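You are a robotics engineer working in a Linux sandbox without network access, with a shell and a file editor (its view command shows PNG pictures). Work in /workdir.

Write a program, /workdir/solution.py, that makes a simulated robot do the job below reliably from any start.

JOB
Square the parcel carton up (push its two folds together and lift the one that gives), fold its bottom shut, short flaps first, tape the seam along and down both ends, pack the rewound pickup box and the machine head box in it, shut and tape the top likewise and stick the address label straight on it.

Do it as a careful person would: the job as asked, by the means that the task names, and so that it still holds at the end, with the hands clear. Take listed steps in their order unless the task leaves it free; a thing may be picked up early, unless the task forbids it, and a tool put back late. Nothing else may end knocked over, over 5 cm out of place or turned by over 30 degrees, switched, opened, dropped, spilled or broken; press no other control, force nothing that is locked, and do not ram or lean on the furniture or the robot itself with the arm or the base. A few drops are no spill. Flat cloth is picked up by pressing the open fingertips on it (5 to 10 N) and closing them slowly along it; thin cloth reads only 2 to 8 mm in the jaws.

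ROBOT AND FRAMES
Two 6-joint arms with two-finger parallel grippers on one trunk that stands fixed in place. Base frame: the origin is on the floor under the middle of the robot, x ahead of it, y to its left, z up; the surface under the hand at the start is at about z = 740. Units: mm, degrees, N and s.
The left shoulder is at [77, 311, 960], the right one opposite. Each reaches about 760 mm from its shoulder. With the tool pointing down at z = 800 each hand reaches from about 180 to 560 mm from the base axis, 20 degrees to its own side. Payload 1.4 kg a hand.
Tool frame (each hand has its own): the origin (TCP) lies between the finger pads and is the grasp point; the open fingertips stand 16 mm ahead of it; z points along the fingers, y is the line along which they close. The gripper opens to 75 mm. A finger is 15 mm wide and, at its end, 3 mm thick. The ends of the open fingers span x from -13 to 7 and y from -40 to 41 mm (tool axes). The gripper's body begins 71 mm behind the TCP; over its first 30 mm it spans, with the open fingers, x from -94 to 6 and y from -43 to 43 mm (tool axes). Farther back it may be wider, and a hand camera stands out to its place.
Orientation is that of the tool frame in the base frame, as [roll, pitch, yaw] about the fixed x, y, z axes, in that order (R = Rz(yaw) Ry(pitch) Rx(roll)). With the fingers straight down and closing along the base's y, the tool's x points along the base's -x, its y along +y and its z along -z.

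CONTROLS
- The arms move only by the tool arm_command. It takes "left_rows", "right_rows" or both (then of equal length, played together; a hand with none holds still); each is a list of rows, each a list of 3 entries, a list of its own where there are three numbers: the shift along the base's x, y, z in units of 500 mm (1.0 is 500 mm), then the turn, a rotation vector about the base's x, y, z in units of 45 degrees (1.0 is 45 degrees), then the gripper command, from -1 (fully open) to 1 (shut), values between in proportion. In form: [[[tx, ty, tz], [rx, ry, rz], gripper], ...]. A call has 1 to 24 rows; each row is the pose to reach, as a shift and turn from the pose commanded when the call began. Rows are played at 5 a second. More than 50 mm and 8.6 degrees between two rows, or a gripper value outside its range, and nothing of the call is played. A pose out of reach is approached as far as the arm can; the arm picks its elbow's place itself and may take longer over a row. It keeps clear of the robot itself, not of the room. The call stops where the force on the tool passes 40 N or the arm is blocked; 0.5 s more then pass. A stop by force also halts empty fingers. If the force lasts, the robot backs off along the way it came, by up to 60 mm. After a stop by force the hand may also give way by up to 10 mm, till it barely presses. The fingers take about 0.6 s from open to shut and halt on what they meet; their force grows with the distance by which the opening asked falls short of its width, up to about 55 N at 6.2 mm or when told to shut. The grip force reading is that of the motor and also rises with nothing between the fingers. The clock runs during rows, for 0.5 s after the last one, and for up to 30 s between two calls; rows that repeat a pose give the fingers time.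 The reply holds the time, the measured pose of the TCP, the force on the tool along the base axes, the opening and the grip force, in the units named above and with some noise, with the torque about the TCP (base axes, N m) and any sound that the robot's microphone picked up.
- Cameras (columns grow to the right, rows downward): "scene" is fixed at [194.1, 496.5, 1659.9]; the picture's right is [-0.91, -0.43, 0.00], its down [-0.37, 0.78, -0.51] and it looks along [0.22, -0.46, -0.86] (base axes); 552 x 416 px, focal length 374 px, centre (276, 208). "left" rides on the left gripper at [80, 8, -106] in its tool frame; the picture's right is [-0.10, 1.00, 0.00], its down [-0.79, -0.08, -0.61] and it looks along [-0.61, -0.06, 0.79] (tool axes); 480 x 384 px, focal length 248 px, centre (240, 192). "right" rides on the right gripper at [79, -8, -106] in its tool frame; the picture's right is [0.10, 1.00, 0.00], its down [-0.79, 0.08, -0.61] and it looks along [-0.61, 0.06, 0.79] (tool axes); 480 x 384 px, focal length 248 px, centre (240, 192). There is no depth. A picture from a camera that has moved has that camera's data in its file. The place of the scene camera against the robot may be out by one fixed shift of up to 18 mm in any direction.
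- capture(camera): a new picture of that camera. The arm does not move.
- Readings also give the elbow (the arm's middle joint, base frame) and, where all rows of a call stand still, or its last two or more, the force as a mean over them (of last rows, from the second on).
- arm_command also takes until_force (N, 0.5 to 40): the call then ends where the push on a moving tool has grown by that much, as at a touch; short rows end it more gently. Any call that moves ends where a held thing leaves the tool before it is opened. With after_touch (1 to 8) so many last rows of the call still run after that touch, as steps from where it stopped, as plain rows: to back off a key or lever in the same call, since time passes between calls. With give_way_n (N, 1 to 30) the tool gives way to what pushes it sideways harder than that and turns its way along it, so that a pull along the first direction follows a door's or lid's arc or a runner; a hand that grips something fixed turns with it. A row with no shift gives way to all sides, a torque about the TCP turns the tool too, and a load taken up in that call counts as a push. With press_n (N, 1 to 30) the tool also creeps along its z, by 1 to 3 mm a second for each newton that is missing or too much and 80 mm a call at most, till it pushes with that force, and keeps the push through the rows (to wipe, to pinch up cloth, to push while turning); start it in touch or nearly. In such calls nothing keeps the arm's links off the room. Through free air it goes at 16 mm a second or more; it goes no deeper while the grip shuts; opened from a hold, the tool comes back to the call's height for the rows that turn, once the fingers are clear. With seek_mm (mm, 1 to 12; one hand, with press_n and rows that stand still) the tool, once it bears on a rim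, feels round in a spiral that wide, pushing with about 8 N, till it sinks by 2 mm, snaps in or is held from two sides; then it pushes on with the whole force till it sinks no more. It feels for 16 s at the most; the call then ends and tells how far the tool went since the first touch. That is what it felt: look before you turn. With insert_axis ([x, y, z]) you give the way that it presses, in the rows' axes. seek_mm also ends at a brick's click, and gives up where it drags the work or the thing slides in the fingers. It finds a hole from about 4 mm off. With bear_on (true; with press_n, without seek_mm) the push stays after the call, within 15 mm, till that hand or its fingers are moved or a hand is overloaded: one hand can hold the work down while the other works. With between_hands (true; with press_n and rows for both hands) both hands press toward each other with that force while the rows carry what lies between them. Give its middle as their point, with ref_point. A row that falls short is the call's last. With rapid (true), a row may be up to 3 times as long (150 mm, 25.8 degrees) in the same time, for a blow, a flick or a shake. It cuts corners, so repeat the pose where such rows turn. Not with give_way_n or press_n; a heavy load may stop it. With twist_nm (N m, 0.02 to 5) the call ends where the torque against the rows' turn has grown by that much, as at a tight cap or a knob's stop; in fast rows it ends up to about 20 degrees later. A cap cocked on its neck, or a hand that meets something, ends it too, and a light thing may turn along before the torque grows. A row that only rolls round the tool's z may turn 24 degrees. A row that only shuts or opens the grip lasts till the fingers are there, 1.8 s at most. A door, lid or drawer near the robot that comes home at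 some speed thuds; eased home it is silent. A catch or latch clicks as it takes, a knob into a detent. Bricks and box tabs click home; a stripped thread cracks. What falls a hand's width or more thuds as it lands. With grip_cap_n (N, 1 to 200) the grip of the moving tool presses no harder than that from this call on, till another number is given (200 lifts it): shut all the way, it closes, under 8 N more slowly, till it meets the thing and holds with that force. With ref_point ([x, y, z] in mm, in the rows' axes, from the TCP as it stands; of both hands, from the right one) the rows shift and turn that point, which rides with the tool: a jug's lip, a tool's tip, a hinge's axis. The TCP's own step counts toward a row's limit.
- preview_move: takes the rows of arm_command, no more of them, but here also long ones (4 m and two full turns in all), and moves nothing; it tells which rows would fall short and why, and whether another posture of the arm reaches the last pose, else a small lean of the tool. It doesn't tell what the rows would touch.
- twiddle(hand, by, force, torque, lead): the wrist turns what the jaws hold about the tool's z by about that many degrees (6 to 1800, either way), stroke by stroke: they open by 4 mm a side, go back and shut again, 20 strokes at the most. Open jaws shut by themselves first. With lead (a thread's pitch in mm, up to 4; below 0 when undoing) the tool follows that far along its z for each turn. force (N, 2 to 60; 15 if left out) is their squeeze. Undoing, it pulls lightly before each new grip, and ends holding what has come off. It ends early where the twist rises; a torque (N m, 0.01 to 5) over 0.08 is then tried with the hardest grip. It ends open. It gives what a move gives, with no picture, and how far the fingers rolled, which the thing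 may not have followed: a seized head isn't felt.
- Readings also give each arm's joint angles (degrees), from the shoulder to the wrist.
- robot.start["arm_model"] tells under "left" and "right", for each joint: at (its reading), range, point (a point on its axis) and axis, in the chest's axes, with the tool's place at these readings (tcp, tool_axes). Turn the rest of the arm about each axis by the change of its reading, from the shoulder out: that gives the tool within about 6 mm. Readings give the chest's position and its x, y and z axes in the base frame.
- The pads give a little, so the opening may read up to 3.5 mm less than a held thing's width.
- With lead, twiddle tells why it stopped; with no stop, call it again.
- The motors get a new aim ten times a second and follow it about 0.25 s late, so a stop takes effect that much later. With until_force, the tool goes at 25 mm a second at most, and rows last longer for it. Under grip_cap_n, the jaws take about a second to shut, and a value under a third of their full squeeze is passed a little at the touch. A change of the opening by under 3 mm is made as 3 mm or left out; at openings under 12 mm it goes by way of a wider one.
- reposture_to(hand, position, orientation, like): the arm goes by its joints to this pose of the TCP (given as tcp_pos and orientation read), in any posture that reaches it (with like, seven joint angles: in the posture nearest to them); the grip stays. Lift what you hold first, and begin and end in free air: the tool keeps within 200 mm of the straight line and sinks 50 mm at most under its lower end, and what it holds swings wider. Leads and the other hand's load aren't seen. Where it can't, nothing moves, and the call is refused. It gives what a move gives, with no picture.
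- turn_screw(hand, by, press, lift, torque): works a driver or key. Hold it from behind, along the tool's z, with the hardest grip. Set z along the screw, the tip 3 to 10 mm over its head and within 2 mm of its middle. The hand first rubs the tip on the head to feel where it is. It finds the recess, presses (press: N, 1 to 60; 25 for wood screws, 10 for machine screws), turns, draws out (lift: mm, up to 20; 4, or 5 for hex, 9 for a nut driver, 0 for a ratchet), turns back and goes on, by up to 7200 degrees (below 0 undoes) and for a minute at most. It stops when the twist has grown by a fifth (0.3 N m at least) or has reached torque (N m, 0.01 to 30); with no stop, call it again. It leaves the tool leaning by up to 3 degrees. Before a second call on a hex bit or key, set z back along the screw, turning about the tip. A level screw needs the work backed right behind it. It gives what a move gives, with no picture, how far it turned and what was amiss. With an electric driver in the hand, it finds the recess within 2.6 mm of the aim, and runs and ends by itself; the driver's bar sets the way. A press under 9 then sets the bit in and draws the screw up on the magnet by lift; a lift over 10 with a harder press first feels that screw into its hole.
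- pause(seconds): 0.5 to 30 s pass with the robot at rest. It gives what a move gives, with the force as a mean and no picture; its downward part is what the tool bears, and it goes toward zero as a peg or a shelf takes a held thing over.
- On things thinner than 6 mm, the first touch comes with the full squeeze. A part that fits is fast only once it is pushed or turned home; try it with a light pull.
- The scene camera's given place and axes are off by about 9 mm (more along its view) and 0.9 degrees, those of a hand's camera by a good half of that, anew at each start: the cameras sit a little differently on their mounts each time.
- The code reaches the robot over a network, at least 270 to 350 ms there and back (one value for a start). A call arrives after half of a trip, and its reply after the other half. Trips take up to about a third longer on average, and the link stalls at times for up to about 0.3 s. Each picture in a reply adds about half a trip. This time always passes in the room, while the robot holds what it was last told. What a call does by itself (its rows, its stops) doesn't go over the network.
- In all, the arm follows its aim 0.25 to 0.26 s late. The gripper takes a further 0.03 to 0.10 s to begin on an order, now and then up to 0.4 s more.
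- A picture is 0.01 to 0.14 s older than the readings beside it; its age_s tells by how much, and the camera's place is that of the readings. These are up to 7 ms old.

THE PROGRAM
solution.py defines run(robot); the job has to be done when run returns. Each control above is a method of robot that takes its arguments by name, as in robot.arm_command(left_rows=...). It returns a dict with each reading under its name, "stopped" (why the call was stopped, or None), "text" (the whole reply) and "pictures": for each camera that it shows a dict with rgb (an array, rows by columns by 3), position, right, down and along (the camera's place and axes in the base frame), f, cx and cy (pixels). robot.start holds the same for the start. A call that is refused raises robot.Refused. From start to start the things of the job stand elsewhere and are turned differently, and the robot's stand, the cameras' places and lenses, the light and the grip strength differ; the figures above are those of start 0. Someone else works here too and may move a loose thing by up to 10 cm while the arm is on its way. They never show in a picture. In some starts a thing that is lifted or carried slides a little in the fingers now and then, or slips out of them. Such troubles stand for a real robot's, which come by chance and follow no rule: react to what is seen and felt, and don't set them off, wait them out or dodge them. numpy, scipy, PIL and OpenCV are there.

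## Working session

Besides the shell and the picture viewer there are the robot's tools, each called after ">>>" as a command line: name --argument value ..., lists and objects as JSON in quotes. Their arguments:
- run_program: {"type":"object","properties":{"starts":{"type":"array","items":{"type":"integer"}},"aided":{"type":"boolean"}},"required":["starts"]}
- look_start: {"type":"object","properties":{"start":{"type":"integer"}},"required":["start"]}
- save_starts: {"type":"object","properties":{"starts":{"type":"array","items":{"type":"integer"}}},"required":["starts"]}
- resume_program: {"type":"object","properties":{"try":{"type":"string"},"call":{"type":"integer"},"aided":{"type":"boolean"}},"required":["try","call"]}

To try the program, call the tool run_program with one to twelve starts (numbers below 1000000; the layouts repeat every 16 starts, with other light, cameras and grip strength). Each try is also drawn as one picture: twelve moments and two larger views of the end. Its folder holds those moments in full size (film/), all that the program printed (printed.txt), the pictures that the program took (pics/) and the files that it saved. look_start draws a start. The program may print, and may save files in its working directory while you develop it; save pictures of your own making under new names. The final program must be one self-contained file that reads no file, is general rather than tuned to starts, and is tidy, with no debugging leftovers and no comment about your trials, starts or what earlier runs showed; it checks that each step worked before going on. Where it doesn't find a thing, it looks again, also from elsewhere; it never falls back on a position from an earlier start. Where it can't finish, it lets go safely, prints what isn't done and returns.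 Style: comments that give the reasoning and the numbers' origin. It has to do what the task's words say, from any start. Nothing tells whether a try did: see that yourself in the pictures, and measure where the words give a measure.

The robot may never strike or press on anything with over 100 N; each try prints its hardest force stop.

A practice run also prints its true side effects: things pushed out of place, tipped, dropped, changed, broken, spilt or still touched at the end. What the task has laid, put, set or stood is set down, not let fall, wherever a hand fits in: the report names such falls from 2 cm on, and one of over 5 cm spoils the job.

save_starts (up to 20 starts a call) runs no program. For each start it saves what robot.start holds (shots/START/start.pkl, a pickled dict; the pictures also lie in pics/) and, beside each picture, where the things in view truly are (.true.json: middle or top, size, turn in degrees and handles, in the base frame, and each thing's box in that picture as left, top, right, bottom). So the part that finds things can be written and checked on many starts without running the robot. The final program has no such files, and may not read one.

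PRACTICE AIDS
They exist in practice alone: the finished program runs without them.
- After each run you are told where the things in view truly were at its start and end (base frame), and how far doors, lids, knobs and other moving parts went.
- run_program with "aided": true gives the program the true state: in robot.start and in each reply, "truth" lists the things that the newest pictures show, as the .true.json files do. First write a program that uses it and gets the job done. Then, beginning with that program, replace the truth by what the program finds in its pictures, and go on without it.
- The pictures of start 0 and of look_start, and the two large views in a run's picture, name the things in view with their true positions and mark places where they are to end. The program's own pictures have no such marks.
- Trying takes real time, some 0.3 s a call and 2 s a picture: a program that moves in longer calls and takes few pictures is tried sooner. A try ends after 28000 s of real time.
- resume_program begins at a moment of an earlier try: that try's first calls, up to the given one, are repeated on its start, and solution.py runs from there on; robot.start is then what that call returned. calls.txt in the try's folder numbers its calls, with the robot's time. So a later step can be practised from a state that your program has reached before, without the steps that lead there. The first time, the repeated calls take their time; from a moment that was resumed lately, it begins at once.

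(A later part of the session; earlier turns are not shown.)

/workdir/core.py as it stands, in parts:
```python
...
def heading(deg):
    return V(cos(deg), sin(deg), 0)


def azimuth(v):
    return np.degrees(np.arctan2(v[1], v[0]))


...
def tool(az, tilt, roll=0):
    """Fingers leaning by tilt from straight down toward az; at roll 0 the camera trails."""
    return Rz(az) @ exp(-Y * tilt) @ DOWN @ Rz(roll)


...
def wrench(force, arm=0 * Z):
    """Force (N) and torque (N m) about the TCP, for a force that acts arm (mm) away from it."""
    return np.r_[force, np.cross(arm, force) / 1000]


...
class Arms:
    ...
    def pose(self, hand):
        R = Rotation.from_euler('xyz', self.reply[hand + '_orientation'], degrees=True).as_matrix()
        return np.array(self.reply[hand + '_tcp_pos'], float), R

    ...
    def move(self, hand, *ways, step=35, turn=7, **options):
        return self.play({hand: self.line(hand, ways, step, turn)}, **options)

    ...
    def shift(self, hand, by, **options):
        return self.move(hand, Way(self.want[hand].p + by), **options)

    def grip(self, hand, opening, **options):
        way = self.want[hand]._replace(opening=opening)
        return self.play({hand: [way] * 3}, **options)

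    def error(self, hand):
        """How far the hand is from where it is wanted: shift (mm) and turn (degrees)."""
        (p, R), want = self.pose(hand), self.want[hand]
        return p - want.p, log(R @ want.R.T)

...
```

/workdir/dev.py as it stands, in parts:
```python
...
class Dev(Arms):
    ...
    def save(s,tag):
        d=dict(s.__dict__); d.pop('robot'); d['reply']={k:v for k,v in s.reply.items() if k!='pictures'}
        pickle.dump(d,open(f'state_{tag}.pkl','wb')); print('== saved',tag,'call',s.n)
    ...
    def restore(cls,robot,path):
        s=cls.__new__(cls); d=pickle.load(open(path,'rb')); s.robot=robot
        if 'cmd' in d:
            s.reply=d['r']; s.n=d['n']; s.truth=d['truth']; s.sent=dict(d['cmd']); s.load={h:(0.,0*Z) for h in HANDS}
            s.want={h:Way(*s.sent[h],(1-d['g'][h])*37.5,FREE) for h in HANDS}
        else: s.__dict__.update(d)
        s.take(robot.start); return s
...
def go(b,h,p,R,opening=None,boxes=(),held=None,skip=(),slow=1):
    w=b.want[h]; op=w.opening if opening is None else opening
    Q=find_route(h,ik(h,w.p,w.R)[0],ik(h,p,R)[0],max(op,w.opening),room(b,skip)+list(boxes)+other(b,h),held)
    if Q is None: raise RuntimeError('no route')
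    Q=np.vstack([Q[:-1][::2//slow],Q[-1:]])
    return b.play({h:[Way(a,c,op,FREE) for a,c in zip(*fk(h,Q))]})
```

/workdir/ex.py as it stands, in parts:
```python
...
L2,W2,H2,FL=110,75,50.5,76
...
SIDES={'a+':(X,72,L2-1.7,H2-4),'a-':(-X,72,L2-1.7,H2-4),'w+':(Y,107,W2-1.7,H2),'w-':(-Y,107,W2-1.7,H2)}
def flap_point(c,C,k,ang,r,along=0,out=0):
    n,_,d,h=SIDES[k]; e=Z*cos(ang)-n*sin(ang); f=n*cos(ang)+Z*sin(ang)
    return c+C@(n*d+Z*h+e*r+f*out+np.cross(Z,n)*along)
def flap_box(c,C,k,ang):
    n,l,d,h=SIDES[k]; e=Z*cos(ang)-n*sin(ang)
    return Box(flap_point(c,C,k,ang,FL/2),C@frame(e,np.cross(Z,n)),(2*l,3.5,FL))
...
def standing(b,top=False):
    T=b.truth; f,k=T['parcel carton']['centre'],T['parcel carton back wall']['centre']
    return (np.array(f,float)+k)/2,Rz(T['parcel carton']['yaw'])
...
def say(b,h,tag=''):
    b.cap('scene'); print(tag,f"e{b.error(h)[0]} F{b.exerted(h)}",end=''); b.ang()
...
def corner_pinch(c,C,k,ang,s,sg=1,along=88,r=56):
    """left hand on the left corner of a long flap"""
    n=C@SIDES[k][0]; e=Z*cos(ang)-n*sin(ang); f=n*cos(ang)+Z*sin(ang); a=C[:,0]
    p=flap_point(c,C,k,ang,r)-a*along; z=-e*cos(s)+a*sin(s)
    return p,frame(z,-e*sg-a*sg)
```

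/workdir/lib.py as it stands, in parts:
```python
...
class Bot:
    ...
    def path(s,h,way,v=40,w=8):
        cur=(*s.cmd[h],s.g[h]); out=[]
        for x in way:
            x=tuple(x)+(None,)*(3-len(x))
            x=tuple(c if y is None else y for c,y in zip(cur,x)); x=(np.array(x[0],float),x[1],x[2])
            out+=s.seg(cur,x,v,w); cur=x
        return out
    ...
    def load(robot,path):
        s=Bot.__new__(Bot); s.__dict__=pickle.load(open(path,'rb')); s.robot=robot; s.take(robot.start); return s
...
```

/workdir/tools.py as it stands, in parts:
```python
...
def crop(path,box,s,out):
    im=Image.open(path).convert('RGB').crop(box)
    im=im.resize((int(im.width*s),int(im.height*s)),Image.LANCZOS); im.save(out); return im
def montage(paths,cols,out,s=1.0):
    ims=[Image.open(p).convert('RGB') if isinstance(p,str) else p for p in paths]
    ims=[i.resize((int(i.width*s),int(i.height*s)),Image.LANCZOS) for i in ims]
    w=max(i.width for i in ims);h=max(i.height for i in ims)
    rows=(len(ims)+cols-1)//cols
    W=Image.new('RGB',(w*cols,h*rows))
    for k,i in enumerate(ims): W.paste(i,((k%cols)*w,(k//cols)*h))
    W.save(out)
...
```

```bash
cd /workdir
python3 - <<'E'
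from ex import *
for z in(917,841):
 for c in [V(388,-195),V(470,-200),V(320,-290),V(470,-280),V(400,-100),V(470,-100),V(300,-120)]:
  o=[]
  for az in(60,75,90,105,-75,-90,-105):
    for side in(0,):
        R=tool(az,42,180); tip=V(*c,z-8)+heading(az)*57-X*20
        q,m,_=ik('right',tip-R@TIP,R); o.append((az,round(float(m))))
  R=tool(90,42,180); q,m,_=ik('right',V(*c,z-8)+Y*57-X*20-R@TIP,R)
  print(z,c,o,q.round())
E
```

```text
917 [ 388. -195.] [(60, -15), (75, 5), (90, 26), (105, 27), (-75, 20), (-90, 8), (-105, -2)] [  1.  15. 119.  45.  42.  92.]
917 [ 470. -200.] [(60, -13), (75, 7), (90, 28), (105, 16), (-75, 18), (-90, 1), (-105, -14)] [ 0. 31. 95. 53. 42. 90.]
917 [ 320. -290.] [(60, 16), (75, 37), (90, 27), (105, 17), (-75, 35), (-90, 24), (-105, 15)] [-20.  10. 126.  61.  39.  64.]
917 [ 470. -280.] [(60, 3), (75, 23), (90, 22), (105, 6), (-75, 31), (-90, 15), (-105, 0)] [-11.  36.  88.  66.  41.  75.]
917 [ 400. -100.] [(60, -33), (75, -15), (90, 5), (105, 25), (-75, 3), (-90, -9), (-105, -20)] [ 18.  17. 117.  31.  40. 113.]
917 [ 470. -100.] [(60, -29), (75, -11), (90, 9), (105, 28), (-75, -4), (-90, -30), (-105, -35)] [ 15.  31.  96.  40.  40. 109.]
917 [ 300. -120.] [(60, -38), (75, -19), (90, 1), (105, 22), (-75, 8), (-90, 1), (-105, -5)] [ 21.  -4. 141.  26.  39. 117.]
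841 [ 388. -195.] [(60, -15), (75, 5), (90, 26), (105, 43), (-75, 35), (-90, 22), (-105, 11)] [  1.  26. 125.  28.  42.  92.]
841 [ 470. -200.] [(60, -13), (75, 7), (90, 28), (105, 30), (-75, 31), (-90, 14), (-105, -1)] [  0.  39. 101.  39.  42.  90.]
841 [ 320. -290.] [(60, 16), (75, 33), (90, 42), (105, 34), (-75, 36), (-90, 42), (-105, 31)] [-20.  22. 133.  43.  39.  64.]
841 [ 470. -280.] [(60, 3), (75, 23), (90, 36), (105, 19), (-75, 31), (-90, 29), (-105, 13)] [-11.  43.  94.  52.  41.  75.]
841 [ 400. -100.] [(60, -33), (75, -15), (90, 5), (105, 25), (-75, 16), (-90, 3), (-105, -7)] [ 18.  28. 123.  14.  40. 113.]
841 [ 470. -100.] [(60, -29), (75, -11), (90, 9), (105, 29), (-75, 9), (-90, -11), (-105, -27)] [ 15.  39. 102.  26.  40. 109.]
841 [ 300. -120.] [(60, -38), (75, -19), (90, 1), (105, 22), (-75, 23), (-90, 15), (-105, 9)] [ 21.  11. 149.   3.  39. 117.]
```

```bash
cd /workdir; cat >> ex.py <<'E'
def sole(c,C,dz,off,F=0,hinge=H2-4):
    R=tool(azimuth(-C[:,0]),42,180); tip=c+C@V(-57,off,hinge+2+dz)
    return Way(tip-R@V(-7,0,16),R,0,wrench(-F*Z,R@V(-50,0,-22)))
E
cat > solution.py <<'E'
import sys; sys.path.insert(0,'/workdir')
from ex import *
def run(robot):
    b=Dev.restore(robot,'/workdir/runs/035_start3/state_short.pkl'); b.verbose=False; h='left'
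    c,C=standing(b); yaw=azimuth(C[:,0]); CB=[Box(c,C,(230,160,253))]
    go(b,'right',V(330,-400,1000),tool(0,25),0,CB)
    k='w+'; s=65
    p,R=corner_pinch(c,C,k,-3,s)
    go(b,h,p-R[:,2]*55,R,50,CB); b.move(h,Way(p),step=15); b.grip(h,0); say(b,h,'pinched')
    c,C=standing(b)
    w=sole(c,C,45,-20); go(b,'right',w.p+Z*50,w.R,0,CB); b.move('right',w,sole(c,C,-6,-20,4),step=10); say(b,'right','sole'); b.save('sole')
    H=flap_point(c,C,k,0,0); ax=C[:,0]
    def L(a,M,F):
        q,R=corner_pinch(c,C,k,a,s); w=wrench(-F*Z,H-q-C[:,0]*60); w[3:]+=ax*M
        return Way(q,R,None,w)
    for a in 20,42:
        b.move(h,L(a-10,.2,3),L(a,.25,3),step=8,turn=4); say(b,h,f'{a} {b.error(h)[1]}')
    b.move('right',sole(c,C,20,-25),sole(c,C,90,-30),step=15); say(b,h,'left')
    b.move(h,*[L(a,.3,3) for a in (55,70,82,92)],step=8,turn=4); say(b,h,f'92 {b.error(h)[1]}'); b.save('far')
    k2='w-'; n=C@SIDES[k2][0]; R=tool(azimuth(-n),45); pt=R@TIP
    W=lambda th,F,r=60:Way(flap_point(c,C,k2,th,r,0,3)-pt,R,0,wrench(-F*(n*cos(th)+Z*sin(th)),pt))
    go(b,'right',W(-25,0).p,R,0,CB)
    b.move('right',W(0,1),W(15,3),W(30,3.5),W(45,4),step=8); say(b,'right','45')
    b.move('right',W(60,4),W(75,4.5),W(90,5),step=8); say(b,'right','90'); b.save('near')
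E
```

```text
(no output)
```

>>> resume_program --try "035_start3" --call 111 --aided true

```text
start 3: the program ran to its end; ended at 281 s after 23 calls; force stops 0; side effects: parcel back bottom is still touched; parcel front bottom is still touched; picture: runs/039_start3/film.png
truly, at the start (base frame, mm): parcel carton middle [375.0, -42.0, 742.0], turned -99.0 degrees; rewound pickup box middle [441.0, 300.0, 772.0], turned 10.0 degrees; parcel carton inside top [331.0, -35.0, 818.0], turned -99.0 degrees; machine head box middle [458.0, 211.0, 769.0], turned 10.0 degrees; address label middle [602.0, 283.0, 827.0], turned -80.0 degrees; parcel carton front bottom flap middle [288.0, -28.0, 742.0], turned to 0.0 degrees (shut 90.0, open 0.0); parcel carton left bottom flap middle [297.0, 6.0, 748.0], turned to 0.0 degrees (shut 90.0, open 0.0); parcel carton left wall middle [381.0, -7.0, 748.0], turned to 2.0 degrees (shut 90.0, open 0.0); parcel carton back bottom flap middle [264.0, -176.0, 751.0], turned to 0.0 degrees (shut 90.0, open 0.0); parcel carton back wall middle [352.0, -190.0, 751.0], turned to 178.0 degrees (shut 90.0, open 0.0); parcel carton front top flap middle [463.0, -56.0, 742.0], turned to 0.0 degrees (shut 90.0, open 0.0); parcel carton left top flap middle [465.0, -20.0, 748.0], turned to 0.0 degrees (shut 90.0, open 0.0); parcel carton back top flap middle [439.0, -204.0, 751.0], turned to 0.0 degrees (shut 90.0, open 0.0); olive work board middle [536.0, 271.0, 746.0], turned -80.0 degrees; label feeder middle [628.0, 288.0, 789.0], turned -80.0 degrees; red tape gun middle [434.0, -450.0, 769.0], turned -22.0 degrees
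truly, at the end (base frame, mm): parcel carton middle [334.0, -197.0, 854.0], turned -91.0 degrees; rewound pickup box middle [441.0, 300.0, 772.0], turned 10.0 degrees; machine head box middle [458.0, 211.0, 769.0], turned 10.0 degrees; address label middle [602.0, 283.0, 827.0], turned -80.0 degrees; parcel carton left bottom flap middle [386.0, -125.0, 926.0], turned to 87.8 degrees (shut 90.0, open 0.0); parcel carton front bottom flap middle [288.0, -193.0, 928.0], turned to -21.0 degrees (shut 90.0, open 0.0); parcel carton left wall middle [408.0, -89.0, 881.0], turned to 87.4 degrees (shut 90.0, open 0.0); parcel carton back bottom flap middle [417.0, -202.0, 958.0], turned to 72.5 degrees (shut 90.0, open 0.0); parcel carton right bottom flap middle [386.0, -272.0, 932.0], turned to 89.2 degrees (shut 90.0, open 0.0); parcel carton back wall middle [475.0, -205.0, 915.0], turned to 92.6 degrees (shut 90.0, open 0.0); parcel carton front top flap middle [333.0, -200.0, 776.0], turned to -56.9 degrees (shut 90.0, open 0.0); parcel carton left top flap middle [441.0, -90.0, 803.0], turned to -4.2 degrees (shut 90.0, open 0.0); parcel carton back top flap middle [510.0, -209.0, 834.0], turned to 1.0 degrees (shut 90.0, open 0.0); red tape gun middle [434.0, -450.0, 769.0], turned -22.0 degrees; carton leaflet middle [738.0, -174.0, 873.0], turned -94.0 degrees
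truly, parts that move: parcel carton front bottom flap turns from 90 (shut) to 0 (open) degrees: 0 at the start, -21 to 0 on the way, -21 at the end; parcel carton left bottom flap turns from 90 (shut) to 0 (open) degrees: 0 at the start, 0 to 96 on the way, 87.8 at the end; parcel carton left wall turns from 90 (shut) to 0 (open) degrees: 2 at the start, 2 to 87.5 on the way, 87.4 at the end; parcel carton back bottom flap turns from 90 (shut) to 0 (open) degrees: 0 at the start, -4.8 to 72.5 on the way, 72.5 at the end; parcel carton back wall turns from 90 (shut) to 0 (open) degrees: 178 at the start, 92.5 to 178 on the way, 92.6 at the end; parcel carton front top flap turns from 90 (shut) to 0 (open) degrees: 0 at the start, -56.9 to 0.6 on the way, -56.9 at the end; parcel carton left top flap turns from 90 (shut) to 0 (open) degrees: 0 at the start, -4.2 to 0.6 on the way, -4.2 at the end; parcel carton back top flap turns from 90 (shut) to 0 (open) degrees: 0 at the start, 0 to 1 on the way, 1 at the end
pinched e[-0.3  0.9  1.3] F[-0.  -0.4 -0.3]    bB=-3 lB=64 lW=87 rB=68 [313, -190, 866] -89.0 90
sole e[ 2.3 -1.6 -3.4] F[-0.2  0.9 -2.3]    lB=96 lW=87 rB=104 [313, -191, 866] -89.0 90
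== saved sole call 120
20 [-0.2 -0.1  0.7] e[2.  0.3 1.4] F[ 0.4 -0.5 -3. ]    bB=20 lB=96 lW=88 rB=104 [313, -191, 866] -89.0 90
42 [-0.7 -0.3  1. ] e[ 3.6 -0.3  4.3] F[-0.5  0.3 -2.8]    bB=42 lB=96 lW=88 rB=104 [313, -191, 866] -89.0 90
left e[ 3.4 -0.4  4.1] F[-0.6  0.4 -2.8]    bB=42 lB=84 lW=87 rB=88 [313, -190, 866] -89.0 90
92 [-7.3 -2.9 -0.9] e[-1.3 -3.  47.7] F[-0.4  1.3 -6.2]    bB=72 fB=-20 fT=-56 lB=88 lT=-3 lW=87 rB=89 [334, -196, 854] -91.0 67
== saved far call 128
45 e[ 3.2 -1.3 -2.6] F[-0.4 -0.   0.1]    bB=72 fB=-21 fT=-57 lB=88 lT=-4 lW=87 rB=89 [334, -197, 854] -91.0 67
90 e[-21.2  -8.  -22.1] F[ 0.3  0.2 -0.5]    bB=72 fB=-21 fT=-57 lB=88 lT=-4 lW=87 rB=89 [334, -197, 854] -91.0 67
== saved near call 134
```

```bash
cd /workdir
cat t.py t2.py t3.py | cut -c1-260; cat runs/015_start3/solution.py | cut -c1-220; ls runs/014_start3/pics runs/015_start3/pics | head -40
```

```text
from kin import *
# gun frame origin at roller centre
def gunpose(roller,trav,tau):
    t=unit(trav); Z=V(0,0,1); x=-(t*np.cos(np.radians(tau))+Z*np.sin(np.radians(tau)))
    y=-t*np.sin(np.radians(tau))+Z*np.cos(np.radians(tau))
    return roller,np.stack([x,y,np.cross(x,y)],1)
def grip(gam,gx,rev=False):
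    R=rot([0,1,0],-gam)@DOWN@Rz(180 if rev else 0); return V(gx-142,34.5,0),R
def margin(c,az,top,gam,gx,rev,t0=80,t1=40):
    t=Rz(az)@V(1,0,0); c=V(c[0],c[1],0); P=[];RR=[]
    for s,z,tau in[(-135,-40,t0),(-121,11,t0-15),(0,11,45),(121,11,t1),(121,-45,t1),(135,-45,t1+25)]:
        o,G=gunpose(c+t*s+V(0,0,top+z),t,tau); g,R=grip(gam,gx,rev); P.append(o+G@g); RR.append(G@R)
    q,m,L=ik('right',np.array(P),np.array(RR)); return m.min(),q[m.argmin()]
if __name__=='__main__':
  for rev in(False,True):
    for top in(917,845):
        print('rev',rev,'top',top)
        for c in[(330,-200),(330,-50),(400,-200),(400,-50),(480,-200),(480,-50)]:
            out=[]
            for gam in(-20,0,20,40):
                res=[(margin(c,az,top,gam,-60,rev)[0],az) for az in range(0,360,5)]
                ok=[az for m,az in res if m>3]
                out.append(f"g{gam}: best {max(res)[0]:.0f}@{max(res)[1]} ok {ok[:1]}..{ok[-1:]} n{len(ok)}")
            print(c,' | '.join(out))
from t import *
import itertools
def key(az,top,t0=78,t1=45,gam=0,gx=-60,rev=False):
    t=Rz(az)@V(1,0,0); P=[];RR=[]
    for s,z,tau in[(-121,-35,t0),(-121,11,t0-10),(0,11,55),(121,11,t1),(121,-35,t1),(121,-35,t1-12)]:
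        o,G=gunpose(t*s+V(0,0,top+z),t,tau); g,R=grip(gam,gx,rev); P.append(o+G@g); RR.append(G@R)
    return np.array(P),np.array(RR)
cs=np.array([(x,y,0) for x in range(320,521,40) for y in range(-320,121,40)],float)
if __name__=='__main__':
 for rev in(False,True):
  for top in (845,917):
   for gam in(0,15,30,45,60):
    row=[]
    for az in range(120,241,15):
        P,RR=key(az,top,gam=gam,rev=rev,gx=-55)
        q,m,L=ik('right',P[None]+cs[:,None],np.broadcast_to(RR,(len(cs),)+RR.shape)); m=m.min(1); i=m.argmax()
        row.append(f"{az}:{m[i]:.0f}@{cs[i,0]:.0f},{cs[i,1]:.0f}({(m>8).sum()})")
    print('rev' if rev else 'def',top,gam,' '.join(row))
from kin import *
from scipy.spatial.transform import Rotation as Rot
Z=V(0,0,1)
def grasp(s,al,th,sg):
    # frame: u=+y (toward left), f=+x
    u=V(0,1,0); e=V(np.cos(np.radians(th)),0,-np.sin(np.radians(th))); a=np.radians(al)
    return frame(-s*u*np.cos(a)+e*np.sin(a),sg*(e*np.cos(a)+s*u*np.sin(a)))
def best(h,c,az,w,prof,dirn=1):
    """prof: (x0,x1,z0,z1) extent about the grip point at the start"""
    s=1 if h=='left' else -1; A=Rz(az-90); x0,x1,z0,z1=prof
    corners=np.array([(x,0,z) for x in(x0,x1) for z in(z0,z1)],float)
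    T=np.array([rot([0,1,0],dirn*t) for t in(0,22,45,68,90)])
    hz=740-(corners@np.swapaxes(T,1,2))[...,2].min(1)+V(0,12,12,12,0)
    G=[(al,th,sg) for al in(15,25,35,45,55,65,75) for sg in(1,-1) for th in range(-20,150,10)]
    R=np.array([grasp(s,*g) for g in G]); p=V(0,s*w,0)-R@V(0,0,16)
    P,r=hand_pts(50,h); X=p[:,None]+P@np.swapaxes(R,1,2)
    d=box_dist(X,(V((x0+x1)/2,0,(z0+z1)/2),np.eye(3),V(x1-x0,2*w,z1-z0)))-r
    free=(d[:,P[:,2]<-30].min(1)>4)
    RR=A@T[None]@R[:,None]; pp=np.einsum('ij,tjk,gk->gti',A,T,p)+V(c[0],c[1],0)+hz[None,:,None]*Z
    X,r,q,m,_=spheres(h,pp,RR,50); low=(X[...,2]-r).min((1,2))-745
    sc=np.where(free,np.minimum(m.min(1),low),-99); i=sc.argmax(); return round(sc[i]),G[i]
if __name__=='__main__':
  for dirn in(1,-1):
    for c in[(360,-50),(360,-200),(360,-320),(450,-50),(450,-200),(450,-320),(540,-50),(540,-200),(540,-320)]:
        row=[]
        for az in(60,75,90,105,120):
            l=best('left',c,az,77,(-110,110,-126,51),dirn); r=best('right',c,az,77,(-110,110,-126,51),dirn)
            row.append(f"{az}: {l[0]}/{r[0]}")
            if az==75: ex=(l[1],r[1])
        print(dirn,c,'  '.join(row),ex)
import sys; sys.path.insert(0,'/workdir')
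from lib import *
from kin import *
from t import gunpose,grip
def run(robot):
    b=Bot.load(robot,'/workdir/runs/014_start3/state_above.pkl'); Z=V(0,0,1)
    watch(b,'left',(380,120,880),(430,-100,760),up=(1,0,0)); b.cap('left')
    def rep():
        b.cap('left'); t=b.truth['red tape gun']; print('   gun',t['centre'],t['foot_top_z'],t['handles'],b.truth['parcel carton inside']['top'],b.r['right_torque'],[l for l in b.r['text'].split('\n') if not l.startswith
    old=set(b.truth)
    b.rel('right',[0,0,-15],v=5); rep()
    b.rel('right',[0,0,-15],v=5); rep(); b.save('touch')
    b.rel('right',[-40,0,0],v=5); rep()
    b.rel('right',[-40,0,0],v=5); rep(); b.cap('scene'); b.save('drag')
    b.rel('right',[0,0,60],v=5); rep(); b.cap('scene')
runs/014_start3/pics:
000_left.json
000_left.png
000_right.json
000_right.png
000_scene.json
000_scene.png
006_right.json
006_right.png
011_left.json
011_left.png
012_scene.json
012_scene.png
013_right.json
013_right.png
015_left.json
015_left.png

runs/015_start3/pics:
017_left.json
017_left.png
020_left.json
020_left.png
022_left.json
022_left.png
024_left.json
024_left.png
027_left.json
027_left.png
029_left.json
029_left.png
030_scene.json
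030_scene.png
032_left.json
032_left.png
033_scene.json
033_scene.png
```

```bash
cd /workdir; python3 -c "
from tools import *
montage([crop('runs/014_start3/pics/011_left.png',(100,40,400,290),1.6,'v/x.png'),crop('runs/014_start3/pics/015_left.png',(100,40,400,290),1.6,'v/x.png'),crop('runs/015_start3/pics/022_left.png',(100,40,400,290),1.6,'v/x.png')],3,'v/a.png')"; cat runs/014_start3/solution.py | cut -c1-250; ls runs/00[2-6]*/pics | head -60
```

```text
import sys; sys.path.insert(0,'/workdir')
from lib import *
from kin import *
from t import gunpose,grip
def run(robot):
    b=Bot(robot); Z=V(0,0,1)
    g=b.truth['red tape gun']; G=Rz(g['yaw']); o=np.array(g['centre'])+G@V(142,-51.5,0)
    gp,gR=grip(28,-70)
    p,R=o+G@gp,G@gR
    b.via('right',[(p+V(0,0,150),R),(p-R[:,2]*40,R)]); b.go('right',p+R[:,2]*6,v=12)
    b.go('right',g=1); b.rel('right',[0,0,0]); b.cap('right'); b.save('grip')
    gp=G.T@(b.pose('right')[0]-o); gR=G.T@b.pose('right')[1]; print(gp)
    b.rel('right',[0,0,170],v=25)
    def T(P,tau):
        o,G=gunpose(np.array(P,float),V(-1,0,0),tau); return o+G@gp,G@gR
    x=aim(b,'left',V(400,110,860),V(420,-100,770),10); jmove(b,'left',x[1],x[2],q=x[3],g=1)
    jmove(b,'right',*T((470,-100,850),45)); b.cap('left'); b.cap('scene'); b.cap('right'); print(b.truth['red tape gun'])
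    b.go('right',*T((470,-100,800),45),v=20); b.cap('left'); b.save('above')
runs/002_start3/pics:
000_left.json
000_left.png
000_right.json
000_right.png
000_scene.json
000_scene.png
003_right.json
003_right.png
007_right.json
007_right.png
008_scene.json
008_scene.png

runs/003_start3/pics:
000_left.json
000_left.png
000_right.json
000_right.png
000_scene.json
000_scene.png
003_right.json
003_right.png
005_right.json
005_right.png
008_right.json
008_right.png
011_left.json
011_left.png
013_left.json
013_left.png
016_left.json
016_left.png

runs/004_start3/pics:
000_left.json
000_left.png
000_right.json
000_right.png
000_scene.json
000_scene.png
004_left.json
004_left.png
006_left.json
006_left.png
010_left.json
010_left.png
012_left.json
012_left.png
015_right.json
015_right.png
017_right.json
017_right.png
019_right.json
019_right.png
024_right.json
024_right.png
028_left.json
028_left.png
029_scene.json
```

View /workdir/v/a.png

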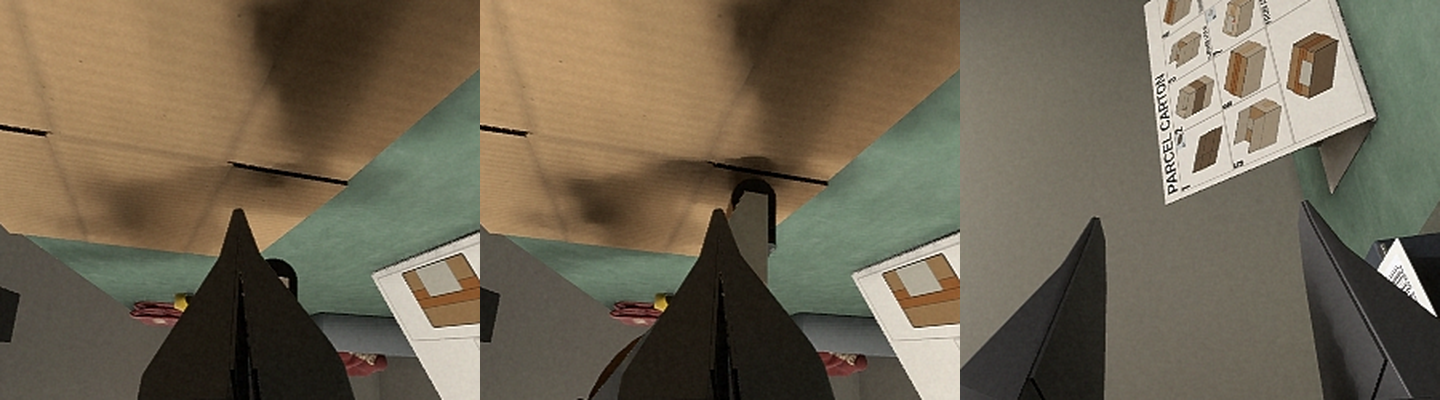

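```bash
cd /workdir; python3 -c "
from tools import *
montage(['runs/004_start3/pics/%s.png'%n for n in ('015_right','017_right','019_right')]+['runs/015_start3/pics/030_scene.png'],2,'v/a.png')"
```

```text
(no output)
```

View /workdir/v/a.png

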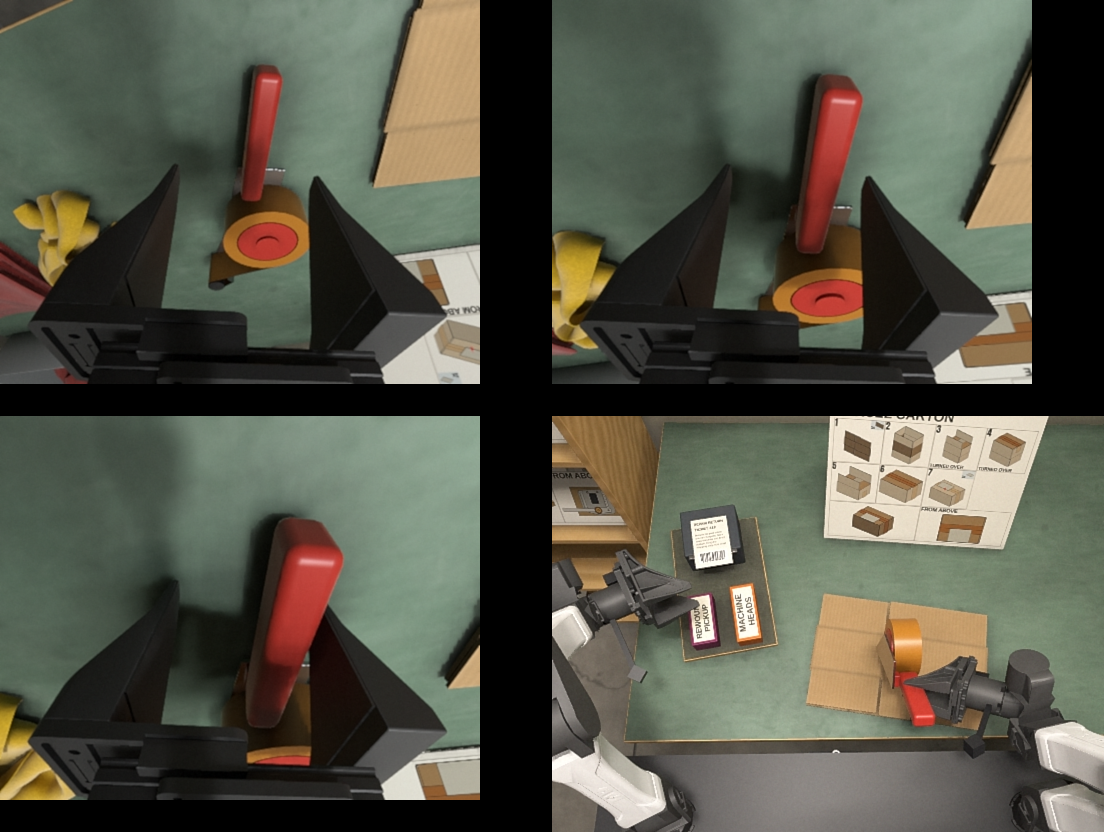

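```bash
cd /workdir; cat > gun.py <<'E'
from ex import *
def gunpose(roller,t,tau):
    x=-(t*cos(tau)+Z*sin(tau)); y=-t*sin(tau)+Z*cos(tau)
    return roller,np.stack([x,y,np.cross(x,y)],1)
def gungrip(gam,gx,rev=False):
    return V(gx-142,34.5,0),exp(-Y*gam)@DOWN@Rz(180 if rev else 0)
def key(az,top,gam,gx,rev,t0=76,t1=42):
    t=heading(az); P=[];RR=[]
    for s,z,tau in[(-121,-35,t0),(-121,11,t0-10),(0,11,55),(121,11,t1),(121,-35,t1),(121,-35,t1-12)]:
        o,G=gunpose(t*s+V(0,0,top+z),t,tau); g,R=gungrip(gam,gx,rev); P.append(o+G@g); RR.append(G@R)
    return np.array(P),np.array(RR)
E
python3 - <<'E'
from gun import *
for rev,gams in((False,(28,40,52)),(True,(0,25))):
 for gam in gams:
  print('rev',rev,'gam',gam)
  for c in[(330,-100),(330,-250),(400,-50),(400,-150),(400,-280),(480,-50),(480,-150),(480,-280)]:
    row=[]
    for top in(917,845):
        A=np.arange(60,271,5); M=[]
        for az in A:
            P,R=key(az,top,gam,-70 if not rev else -45,rev); q,m,_=ik('right',P+V(*c,0),R); M.append(m.min())
        M=np.array(M); ok=A[M>5]
        P,R=key(A[M.argmax()],top,gam,-70 if not rev else -45,rev); q,m,_=ik('right',P+V(*c,0),R)
        row.append(f"{top}: best {M.max():3.0f}@{A[M.argmax()]} ok {ok[:1]}{ok[-1:]} lim{m.argmin()} {q[m.argmin()].round()}")
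    print('  ',c,' | '.join(row))
E
```

```text
rev False gam 28
   (330, -100) 917: best -32@185 ok [][] lim5 [ 172.  -44.  160.  103.  -72. -112.] | 845: best -20@210 ok [][] lim3 [-39.  -5. 143. 108.  40. -36.]
   (330, -250) 917: best -10@145 ok [][] lim3 [ 128.  -37.  135.   95.  -71. -128.] | 845: best  -7@150 ok [][] lim3 [ 142.  -33.  153.   95.  -67. -104.]
   (400, -50) 917: best  -0@185 ok [][] lim5 [ 58. -88. 172.  20.  12. 114.] | 845: best   4@200 ok [][] lim0 [14. 60. 34. 83. 63. 78.]
   (400, -150) 917: best -11@170 ok [][] lim5 [ 98. -98. 169.  37. -41. 129.] | 845: best  -1@180 ok [][] lim5 [-43. -21. 176.  78.  67. -28.]
   (400, -280) 917: best -32@155 ok [][] lim5 [170. -36. 166. 120. -49. -79.] | 845: best -19@175 ok [][] lim3 [-71.  -7. 145. 107.  43. -34.]
   (480, -50) 917: best  -3@180 ok [][] lim0 [  9.  63.  14.  74.  59. 107.] | 845: best  -7@175 ok [][] lim5 [ 52.  -7. 182. -71.   8. 115.]
   (480, -150) 917: best   3@170 ok [][] lim5 [ 29. -76. 172.   9.  26. 110.] | 845: best  -5@180 ok [][] lim5 [-10. -47. 180.   1.  70.  75.]
   (480, -280) 917: best   4@160 ok [][] lim0 [-21.  51.  33.  82.  62.  89.] | 845: best   6@165 ok [165][165] lim5 [-41. -27. 169.  45.  76.  20.]
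rev False gam 40
   (330, -100) 917: best -37@220 ok [][] lim3 [-42.  -6. 119. 125.  36. -35.] | 845: best -20@220 ok [][] lim3 [-42.  -1. 131. 108.  36. -35.]
   (330, -250) 917: best -15@140 ok [][] lim2 [ 15. -60. 133.  50.   8. 133.] | 845: best  -3@145 ok [][] lim2 [  0. -68. 150.  43.  25. 121.]
   (400, -50) 917: best  -5@190 ok [][] lim5 [ 59. -93. 165.  36.   5. 112.] | 845: best   4@200 ok [][] lim5 [-14. -50. 171.  54.  71.  29.]
   (400, -150) 917: best -30@190 ok [][] lim3 [-43. -33. 132. 118.  58.  -7.] | 845: best  -7@185 ok [][] lim3 [-36. -48. 150.  95.  63.  15.]
   (400, -280) 917: best -26@155 ok [][] lim3 [ 124.  -59.  134.  107.  -65. -144.] | 845: best -19@185 ok [][] lim3 [-75.  -4. 133. 107.  38. -34.]
   (480, -50) 917: best  -6@175 ok [][] lim3 [ 51. -43. 142.  17.   2. 124.] | 845: best  -6@175 ok [][] lim3 [ 51. -42. 158.   0.   2. 124.]
   (480, -150) 917: best   1@170 ok [][] lim3 [ 30. -58. 144.  31.  16. 117.] | 845: best  -5@180 ok [][] lim5 [ -5. -84. 180.  27.  54.  86.]
   (480, -280) 917: best  -3@155 ok [][] lim5 [ 37. -91. 165.  35.  -7. 116.] | 845: best   2@165 ok [][] lim5 [-44. -65. 173.  52.  70.  45.]
rev False gam 52
   (330, -100) 917: best -26@185 ok [][] lim3 [ 145.  -45.  127.  104.  -58. -144.] | 845: best -19@225 ok [][] lim3 [-45.  -3. 126. 107.  36. -34.]
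   (330, -250) 917: best -22@145 ok [][] lim3 [ 122.  -18.  118.  110.  -53. -115.] | 845: best -11@150 ok [][] lim3 [ 132.  -21.  137.   99.  -50. -109.]
   (400, -50) 917: best  -8@195 ok [][] lim0 [17. 54. 14. 96. 37. 92.] | 845: best   3@200 ok [][] lim5 [-14. -85. 170.  65.  63.  52.]
   (400, -150) 917: best -28@180 ok [][] lim5 [ 161.  -41.  154.  116.  -54. -106.] | 845: best -10@185 ok [][] lim5 [-141.  -23.  171.   98.   -7.  -74.]
   (400, -280) 917: best -23@155 ok [][] lim3 [ 118.  -48.  128.  111.  -58. -138.] | 845: best -18@190 ok [][] lim3 [-78.  -6. 128. 106.  37. -33.]
   (480, -50) 917: best -12@175 ok [][] lim3 [ 62. -40. 134.  29. -17. 130.] | 845: best  -4@180 ok [][] lim3 [ 52. -47. 152.  16.  -5. 122.]
   (480, -150) 917: best -10@170 ok [][] lim5 [ 73. -69. 161.  28. -37. 128.] | 845: best  -7@185 ok [][] lim0 [ 2. 63. 14. 91. 39. 87.]
   (480, -280) 917: best  -8@160 ok [][] lim0 [-17.  54.  14.  96.  37.  94.] | 845: best  -3@170 ok [][] lim0 [-15.  60.  20.  91.  39.  83.]
rev True gam 0
   (330, -100) 917: best  25@130 ok [85][155] lim0 [  5. -29. 150. -31.  35. -14.] | 845: best  10@125 ok [115][130] lim0 [  7. -21. 165. -54.  28. -14.]
   (330, -250) 917: best  20@110 ok [65][130] lim5 [ 88.   6. 149. -65. -68. -60.] | 845: best   4@105 ok [][] lim5 [ 84.  28. 146. -84. -69. -60.]
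   (400, -50) 917: best  33@120 ok [90][160] lim0 [ 18. -15. 142. -37.  12. -14.] | 845: best  23@120 ok [90][140] lim5 [ 84.  43. 112. -65. -54. -60.]
   (400, -150) 917: best  28@115 ok [65][145] lim0 [ -2. -22. 147. -35.  27. -14.] | 845: best  15@110 ok [65][120] lim0 [  0. -13. 160. -58.  20. -14.]
   (400, -280) 917: best  25@100 ok [60][120] lim5 [ 67.  12. 141. -63. -57. -60.] | 845: best  10@90 ok [80][100] lim0 [-24. -21. 165. -54.  24. -14.]
   (480, -50) 917: best  40@115 ok [95][165] lim5 [ 73.  40.  96. -46. -48. -60.] | 845: best  30@115 ok [95][140] lim0 [ 16.  11. 137. -58.   9. -14.]
   (480, -150) 917: best  37@105 ok [75][145] lim5 [ 66.  33. 108. -51. -51. -60.] | 845: best  26@100 ok [75][125] lim0 [  5.   1. 149. -60.   5. -14.]
   (480, -280) 917: best  34@90 ok [60][125] lim5 [ 52.  29. 116. -54. -52. -60.] | 845: best  22@85 ok [60][105] lim0 [-15.  -3. 153. -60.  10. -14.]
rev True gam 25
   (330, -100) 917: best  20@160 ok [110][170] lim5 [120. -17. 147.  -5. -68. -30.] | 845: best  19@155 ok [110][170] lim5 [116.   3. 150. -27. -69. -28.]
   (330, -250) 917: best  11@125 ok [95][150] lim5 [100.  -0. 125.  39. -77.  12.] | 845: best  11@125 ok [90][150] lim5 [100.   9. 135.  21. -77.  12.]
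   (400, -50) 917: best  34@155 ok [115][185] lim5 [ 99.  -3. 140. -26. -54. -45.] | 845: best  31@150 ok [110][170] lim5 [ 97.  16. 139. -42. -57. -43.]
   (400, -150) 917: best  26@145 ok [100][170] lim5 [ 97. -12. 145. -17. -62. -39.] | 845: best  24@140 ok [95][155] lim5 [ 94.   9. 147. -37. -64. -37.]
   (400, -280) 917: best  21@130 ok [80][155] lim5 [ 88. -22. 150.  -6. -67. -32.] | 845: best  20@125 ok [75][135] lim4 [ 77. -18. 155. -16. -57. -24.]
   (480, -50) 917: best  40@145 ok [115][170] lim5 [ 82.  11. 126. -28. -48. -49.] | 845: best  40@145 ok [110][165] lim5 [ 82.  22. 132. -45. -48. -49.]
   (480, -150) 917: best  36@135 ok [100][170] lim5 [ 77.   4. 133. -26. -52. -46.] | 845: best  35@135 ok [95][150] lim4 [ 70.   4. 140. -31. -42. -35.]
   (480, -280) 917: best  33@120 ok [80][150] lim5 [ 65.  -1. 138. -25. -55. -44.] | 845: best  30@115 ok [80][135] lim5 [ 63.  17. 137. -41. -58. -42.]
```

```bash
cd /workdir; cat >> gun.py <<'E'
def gun_truth(b):
    g=b.truth['red tape gun']; G=Rz(g['yaw']); return np.array(g['centre'])+G@V(142,-51.5,0),G
GUN=np.array([(-290,34.5,0,20),(-255,34.5,0,20),(-107,60,0,58),(-50,15,0,32),(0,0,0,28)],float)
def held_gun(gp,gR): return (GUN[:,:3]-gp)@gR,GUN[:,3]
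GW=4.4; COM=V(-115,50,0)
E
cat > solution.py <<'E'
import sys; sys.path.insert(0,'/workdir')
from gun import *
def run(robot):
    b=Dev.restore(robot,'/workdir/runs/039_start3/state_sole.pkl'); b.verbose=False; h='left'
    c,C=standing(b); yaw=azimuth(C[:,0]); CB=[Box(c,C,(230,160,253))]
    k='w+'; s=65; H=flap_point(c,C,k,0,0); ax=C[:,0]
    def L(a,M,F):
        q,R=corner_pinch(c,C,k,a,s); w=wrench(-F*Z,H-q-C[:,0]*60); w[3:]+=ax*M
        return Way(q,R,None,w)
    b.move(h,*[L(a,.22,3) for a in (10,20,32,42)],step=8,turn=4)
    b.move('right',sole(c,C,20,-25),sole(c,C,110,-30),step=15); say(b,h,'left')
    k2='w-'; n=C@SIDES[k2][0]; R=tool(azimuth(-n),45); pt=R@TIP
    W=lambda th,F,r=60:Way(flap_point(c,C,k2,th,r,-C[1,0]*0+30,3)-pt,R,0,wrench(-F*(n*cos(th)+Z*sin(th)),pt))
    go(b,'right',W(-25,0).p,R,0,CB)
    b.move('right',W(0,1),W(15,3),W(30,3.5),W(45,4),step=8); say(b,'right','45')
    b.move('right',W(60,4),W(75,4.5),W(90,6),step=8); say(b,'right','90')
    b.move(h,Way(opening=40,push=FREE)); b.grip(h,40); w=b.want[h]; b.move(h,Way(w.p-w.R[:,2]*60),step=15); say(b,h,'let go')
    n=C@SIDES[k][0]; RL=tool(yaw,50); pl=RL@TIP
    WL=lambda th,F,r=60:Way(flap_point(c,C,k,th,r,50,3)-pl,RL,0,wrench(-F*(n*cos(th)+Z*sin(th)),pl))
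    go(b,h,WL(0,0,70).p,RL,0,[Box(c,C,(230,140,200)),flap_box(c,C,k,24)])
    b.move(h,WL(20,1),WL(35,3.5),WL(50,4),WL(65,4),WL(78,4.5),WL(90,5),step=8); say(b,h,'90')
    top=c+Z*(H2+2)
    b.move(h,Way(top-C[:,0]*55-RL@V(6,0,16),RL,40,wrench(-7*Z,pl)),step=3); b.move(h,Way(push=wrench(-12*Z,pl))); say(b,h,'straddle')
    b.move('right',Way(push=FREE)); b.shift('right',V(-30,-30,60)); say(b,h,'alone'); b.save('shut')
    # gun
    h='right'; CB=[Box(c,C,(230,160,253))]
    o,G=gun_truth(b); gp,gR=gungrip(10,-70); p,R=o+G@gp,G@gR
    go(b,h,p-R[:,2]*55,R,60,CB); b.move(h,Way(p+R[:,2]*4),step=15); b.grip(h,0)
    b.load[h]=(GW,(COM-gp)@gR); b.shift(h,Z*25,step=10)
    G1=Rz(48); p1=V(325,-510,769)
    b.move(h,Way(p1+Z*25,G1@gR),step=15,turn=5); b.move(h,Way(p1),step=8); b.load[h]=(0,0*Z); b.move(h,Way(p1)); b.grip(h,60); b.shift(h,Z*70)
    b.cap('scene'); b.cap('right'); print(b.truth['red tape gun'])
    o,G=gun_truth(b); gp,gR=gungrip(20,-55,True); p,R=o+G@gp,G@gR; print(ik(h,p,R)[0])
    go(b,h,p+Z*60,R,60,CB); b.cap('right'); b.move(h,Way(p+R[:,2]*4),step=15); b.grip(h,0)
    pp,RR=b.pose(h); b.gp,b.gR=G.T@(pp-o),G.T@RR; print(b.gp,gp)
    b.load[h]=(GW,(COM-gp)@gR); b.shift(h,Z*120,step=15); say(b,h,'gun'); b.cap('right'); print(b.truth['red tape gun']); b.save('gun')
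E
```

```text
(no output)
```

>>> resume_program --try "039_start3" --call 120 --aided true

```text
start 3: the program crashed; ended at 296 s after 17 calls; force stops 0; side effects: parcel back bottom is still touched; parcel front bottom is still touched; picture: runs/040_start3/film.png
truly, at the start (base frame, mm): parcel carton middle [375.0, -42.0, 742.0], turned -99.0 degrees; rewound pickup box middle [441.0, 300.0, 772.0], turned 10.0 degrees; parcel carton inside top [331.0, -35.0, 818.0], turned -99.0 degrees; machine head box middle [458.0, 211.0, 769.0], turned 10.0 degrees; address label middle [602.0, 283.0, 827.0], turned -80.0 degrees; parcel carton front bottom flap middle [288.0, -28.0, 742.0], turned to 0.0 degrees (shut 90.0, open 0.0); parcel carton left bottom flap middle [297.0, 6.0, 748.0], turned to 0.0 degrees (shut 90.0, open 0.0); parcel carton left wall middle [381.0, -7.0, 748.0], turned to 2.0 degrees (shut 90.0, open 0.0); parcel carton back bottom flap middle [264.0, -176.0, 751.0], turned to 0.0 degrees (shut 90.0, open 0.0); parcel carton back wall middle [352.0, -190.0, 751.0], turned to 178.0 degrees (shut 90.0, open 0.0); parcel carton front top flap middle [463.0, -56.0, 742.0], turned to 0.0 degrees (shut 90.0, open 0.0); parcel carton left top flap middle [465.0, -20.0, 748.0], turned to 0.0 degrees (shut 90.0, open 0.0); parcel carton back top flap middle [439.0, -204.0, 751.0], turned to 0.0 degrees (shut 90.0, open 0.0); olive work board middle [536.0, 271.0, 746.0], turned -80.0 degrees; label feeder middle [628.0, 288.0, 789.0], turned -80.0 degrees; red tape gun middle [434.0, -450.0, 769.0], turned -22.0 degrees
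truly, at the end (base frame, mm): parcel carton middle [405.0, -173.0, 891.0], turned -69.0 degrees; rewound pickup box middle [441.0, 300.0, 772.0], turned 10.0 degrees; parcel carton inside top [468.0, -176.0, 953.0], turned -69.0 degrees; machine head box middle [458.0, 211.0, 769.0], turned 10.0 degrees; address label middle [602.0, 283.0, 827.0], turned -80.0 degrees; parcel carton front bottom flap middle [390.0, -213.0, 969.0], turned to 2.0 degrees (shut 90.0, open 0.0); parcel carton left bottom flap middle [439.0, -119.0, 999.0], turned to 63.6 degrees (shut 90.0, open 0.0); parcel carton back bottom flap middle [527.0, -182.0, 1013.0], turned to 7.9 degrees (shut 90.0, open 0.0); parcel carton left wall middle [439.0, -60.0, 956.0], turned to 88.8 degrees (shut 90.0, open 0.0); parcel carton back wall middle [548.0, -141.0, 937.0], turned to 91.2 degrees (shut 90.0, open 0.0); parcel carton right bottom flap middle [493.0, -245.0, 933.0], turned to 78.5 degrees (shut 90.0, open 0.0); parcel carton front top flap middle [422.0, -132.0, 813.0], turned to 1.5 degrees (shut 90.0, open 0.0); parcel carton right wall middle [514.0, -253.0, 872.0], turned to 88.8 degrees (shut 90.0, open 0.0); parcel carton left top flap middle [455.0, -22.0, 882.0], turned to 0.6 degrees (shut 90.0, open 0.0); parcel carton back top flap middle [564.0, -101.0, 859.0], turned to 1.0 degrees (shut 90.0, open 0.0); parcel carton right top flap middle [529.0, -214.0, 798.0], turned to 1.3 degrees (shut 90.0, open 0.0)
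truly, parts that move: parcel carton front bottom flap turns from 90 (shut) to 0 (open) degrees: 0 at the start, -1.3 to 4.6 on the way, 2 at the end; parcel carton left bottom flap turns from 90 (shut) to 0 (open) degrees: 0 at the start, 0 to 96 on the way, 63.6 at the end; parcel carton left wall turns from 90 (shut) to 0 (open) degrees: 2 at the start, 2 to 88.8 on the way, 88.8 at the end; parcel carton back bottom flap turns from 90 (shut) to 0 (open) degrees: 0 at the start, -4.8 to 43.3 on the way, 7.9 at the end; parcel carton back wall turns from 90 (shut) to 0 (open) degrees: 178 at the start, 91.2 to 178 on the way, 91.2 at the end; parcel carton front top flap turns from 90 (shut) to 0 (open) degrees: 0 at the start, -10.1 to 8.5 on the way, 1.5 at the end; parcel carton left top flap turns from 90 (shut) to 0 (open) degrees: 0 at the start, 0 to 0.6 on the way, 0.6 at the end; parcel carton back top flap turns from 90 (shut) to 0 (open) degrees: 0 at the start, 0 to 2.1 on the way, 1 at the end
left e[ 3.8 -0.   4.1] F[-0.2  0.  -2.9]    bB=42 lB=83 lW=87 rB=91 [313, -190, 866] -89.0 90
45 e[-19.1  -4.6 -18.3] F[ 4.4  0.5 -0.6]    bB=43 fB=4 lB=84 lW=88 rB=88 [334, -189, 867] -84.0 90
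90 e[-25.9  -5.2 -13.3] F[  7.9   0.6 -11.8]    bB=43 fB=5 fT=-10 lB=84 lW=88 rB=88 [348, -186, 866] -82.0 90
let go e[ 2.5 -0.5 -0.9] F[-2.6  2.6  1.3]    bB=24 lB=78 lW=88 rB=88 [352, -188, 866] -57.0 90
  #136 NOTE stopped in row 14 (left hand): the arm was blocked; the commanded pose is now the measured one ['stops so far: 1', 'stopped in row 14 (left hand): the arm was blocked; the commanded pose is now the measured one']
Traceback (most recent call last):
  File "solution.py", line 21, in run
    b.move(h,WL(20,1),WL(35,3.5),WL(50,4),WL(65,4),WL(78,4.5),WL(90,5),step=8); say(b,h,'90')
    ~~~~~~^^^^^^^^^^^^^^^^^^^^^^^^^^^^^^^^^^^^^^^^^^^^^^^^^^^^^^^^^^^^^^^^^^^^
  File "/workdir/core.py", line 355, in move
    return self.play({hand: self.line(hand, ways, step, turn)}, **options)
           ~~~~~~~~~^^^^^^^^^^^^^^^^^^^^^^^^^^^^^^^^^^^^^^^^^^^^^^^^^^^^^^
  File "/workdir/dev.py", line 22, in play
    if r and s.strict: raise RuntimeError(r)
                       ^^^^^^^^^^^^^^^^^^^^^
RuntimeError: stopped in row 14 (left hand): the arm was blocked; the commanded pose is now the measured one
```

```bash
cd /workdir
python3 - <<'E'
s=open('/workdir/solution.py').read()
i=s.index("    b.move('right',sole(c,C,20,-25)"); j=s.index("    top=c+Z*(H2+2)")
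new='''    b.move(h,*[L(a,0,0) for a in (32,24)],step=10,turn=5); b.grip(h,40); w=b.want[h]; b.move(h,Way(w.p-w.R[:,2]*55,push=FREE),step=15); say(b,h,'let go')
    n=C@SIDES[k][0]; RL=tool(yaw-10,50); pl=RL@TIP
    WL=lambda th,F,r=60:Way(flap_point(c,C,k,th,r,72,3)-pl,RL,0,wrench(-F*(n*cos(th)+Z*sin(th))-Z*F*cos(th)*.6,pl))
    go(b,h,WL(0,0,70).p,RL,0,[Box(c,C,(230,140,110)),flap_box(c,C,k,24)])
    b.move(h,WL(20,1),WL(33,3),WL(45,3.5),step=8); say(b,h,'45')
    b.move('right',sole(c,C,20,-25),sole(c,C,110,-30),step=15); say(b,h,'sole out')
    b.move(h,WL(55,4),WL(65,4),WL(78,4.5),WL(90,5),WL(90,9),step=8); say(b,h,'90')
    k2='w-'; n=C@SIDES[k2][0]; R=tool(azimuth(-n),45); pt=R@TIP
    W=lambda th,F,r=60:Way(flap_point(c,C,k2,th,r,30,3)-pt,R,0,wrench(-F*(n*cos(th)+Z*sin(th)),pt))
    go(b,'right',W(-25,0).p,R,0,CB)
    b.move('right',W(0,1),W(15,3),W(30,3.5),W(45,4),step=8); say(b,'right','45')
    assert b.truth['parcel carton front bottom flap']['now']>25
    b.move('right',W(60,4),W(75,4.5),W(90,6),step=8); say(b,'right','90'); b.save('both')
    b.move(h,WL(90,5)); RL=tool(yaw,50); pl=RL@TIP
'''
open('/workdir/solution.py','w').write(s[:i]+new+s[j:])
E
```

```text
(no output)
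```

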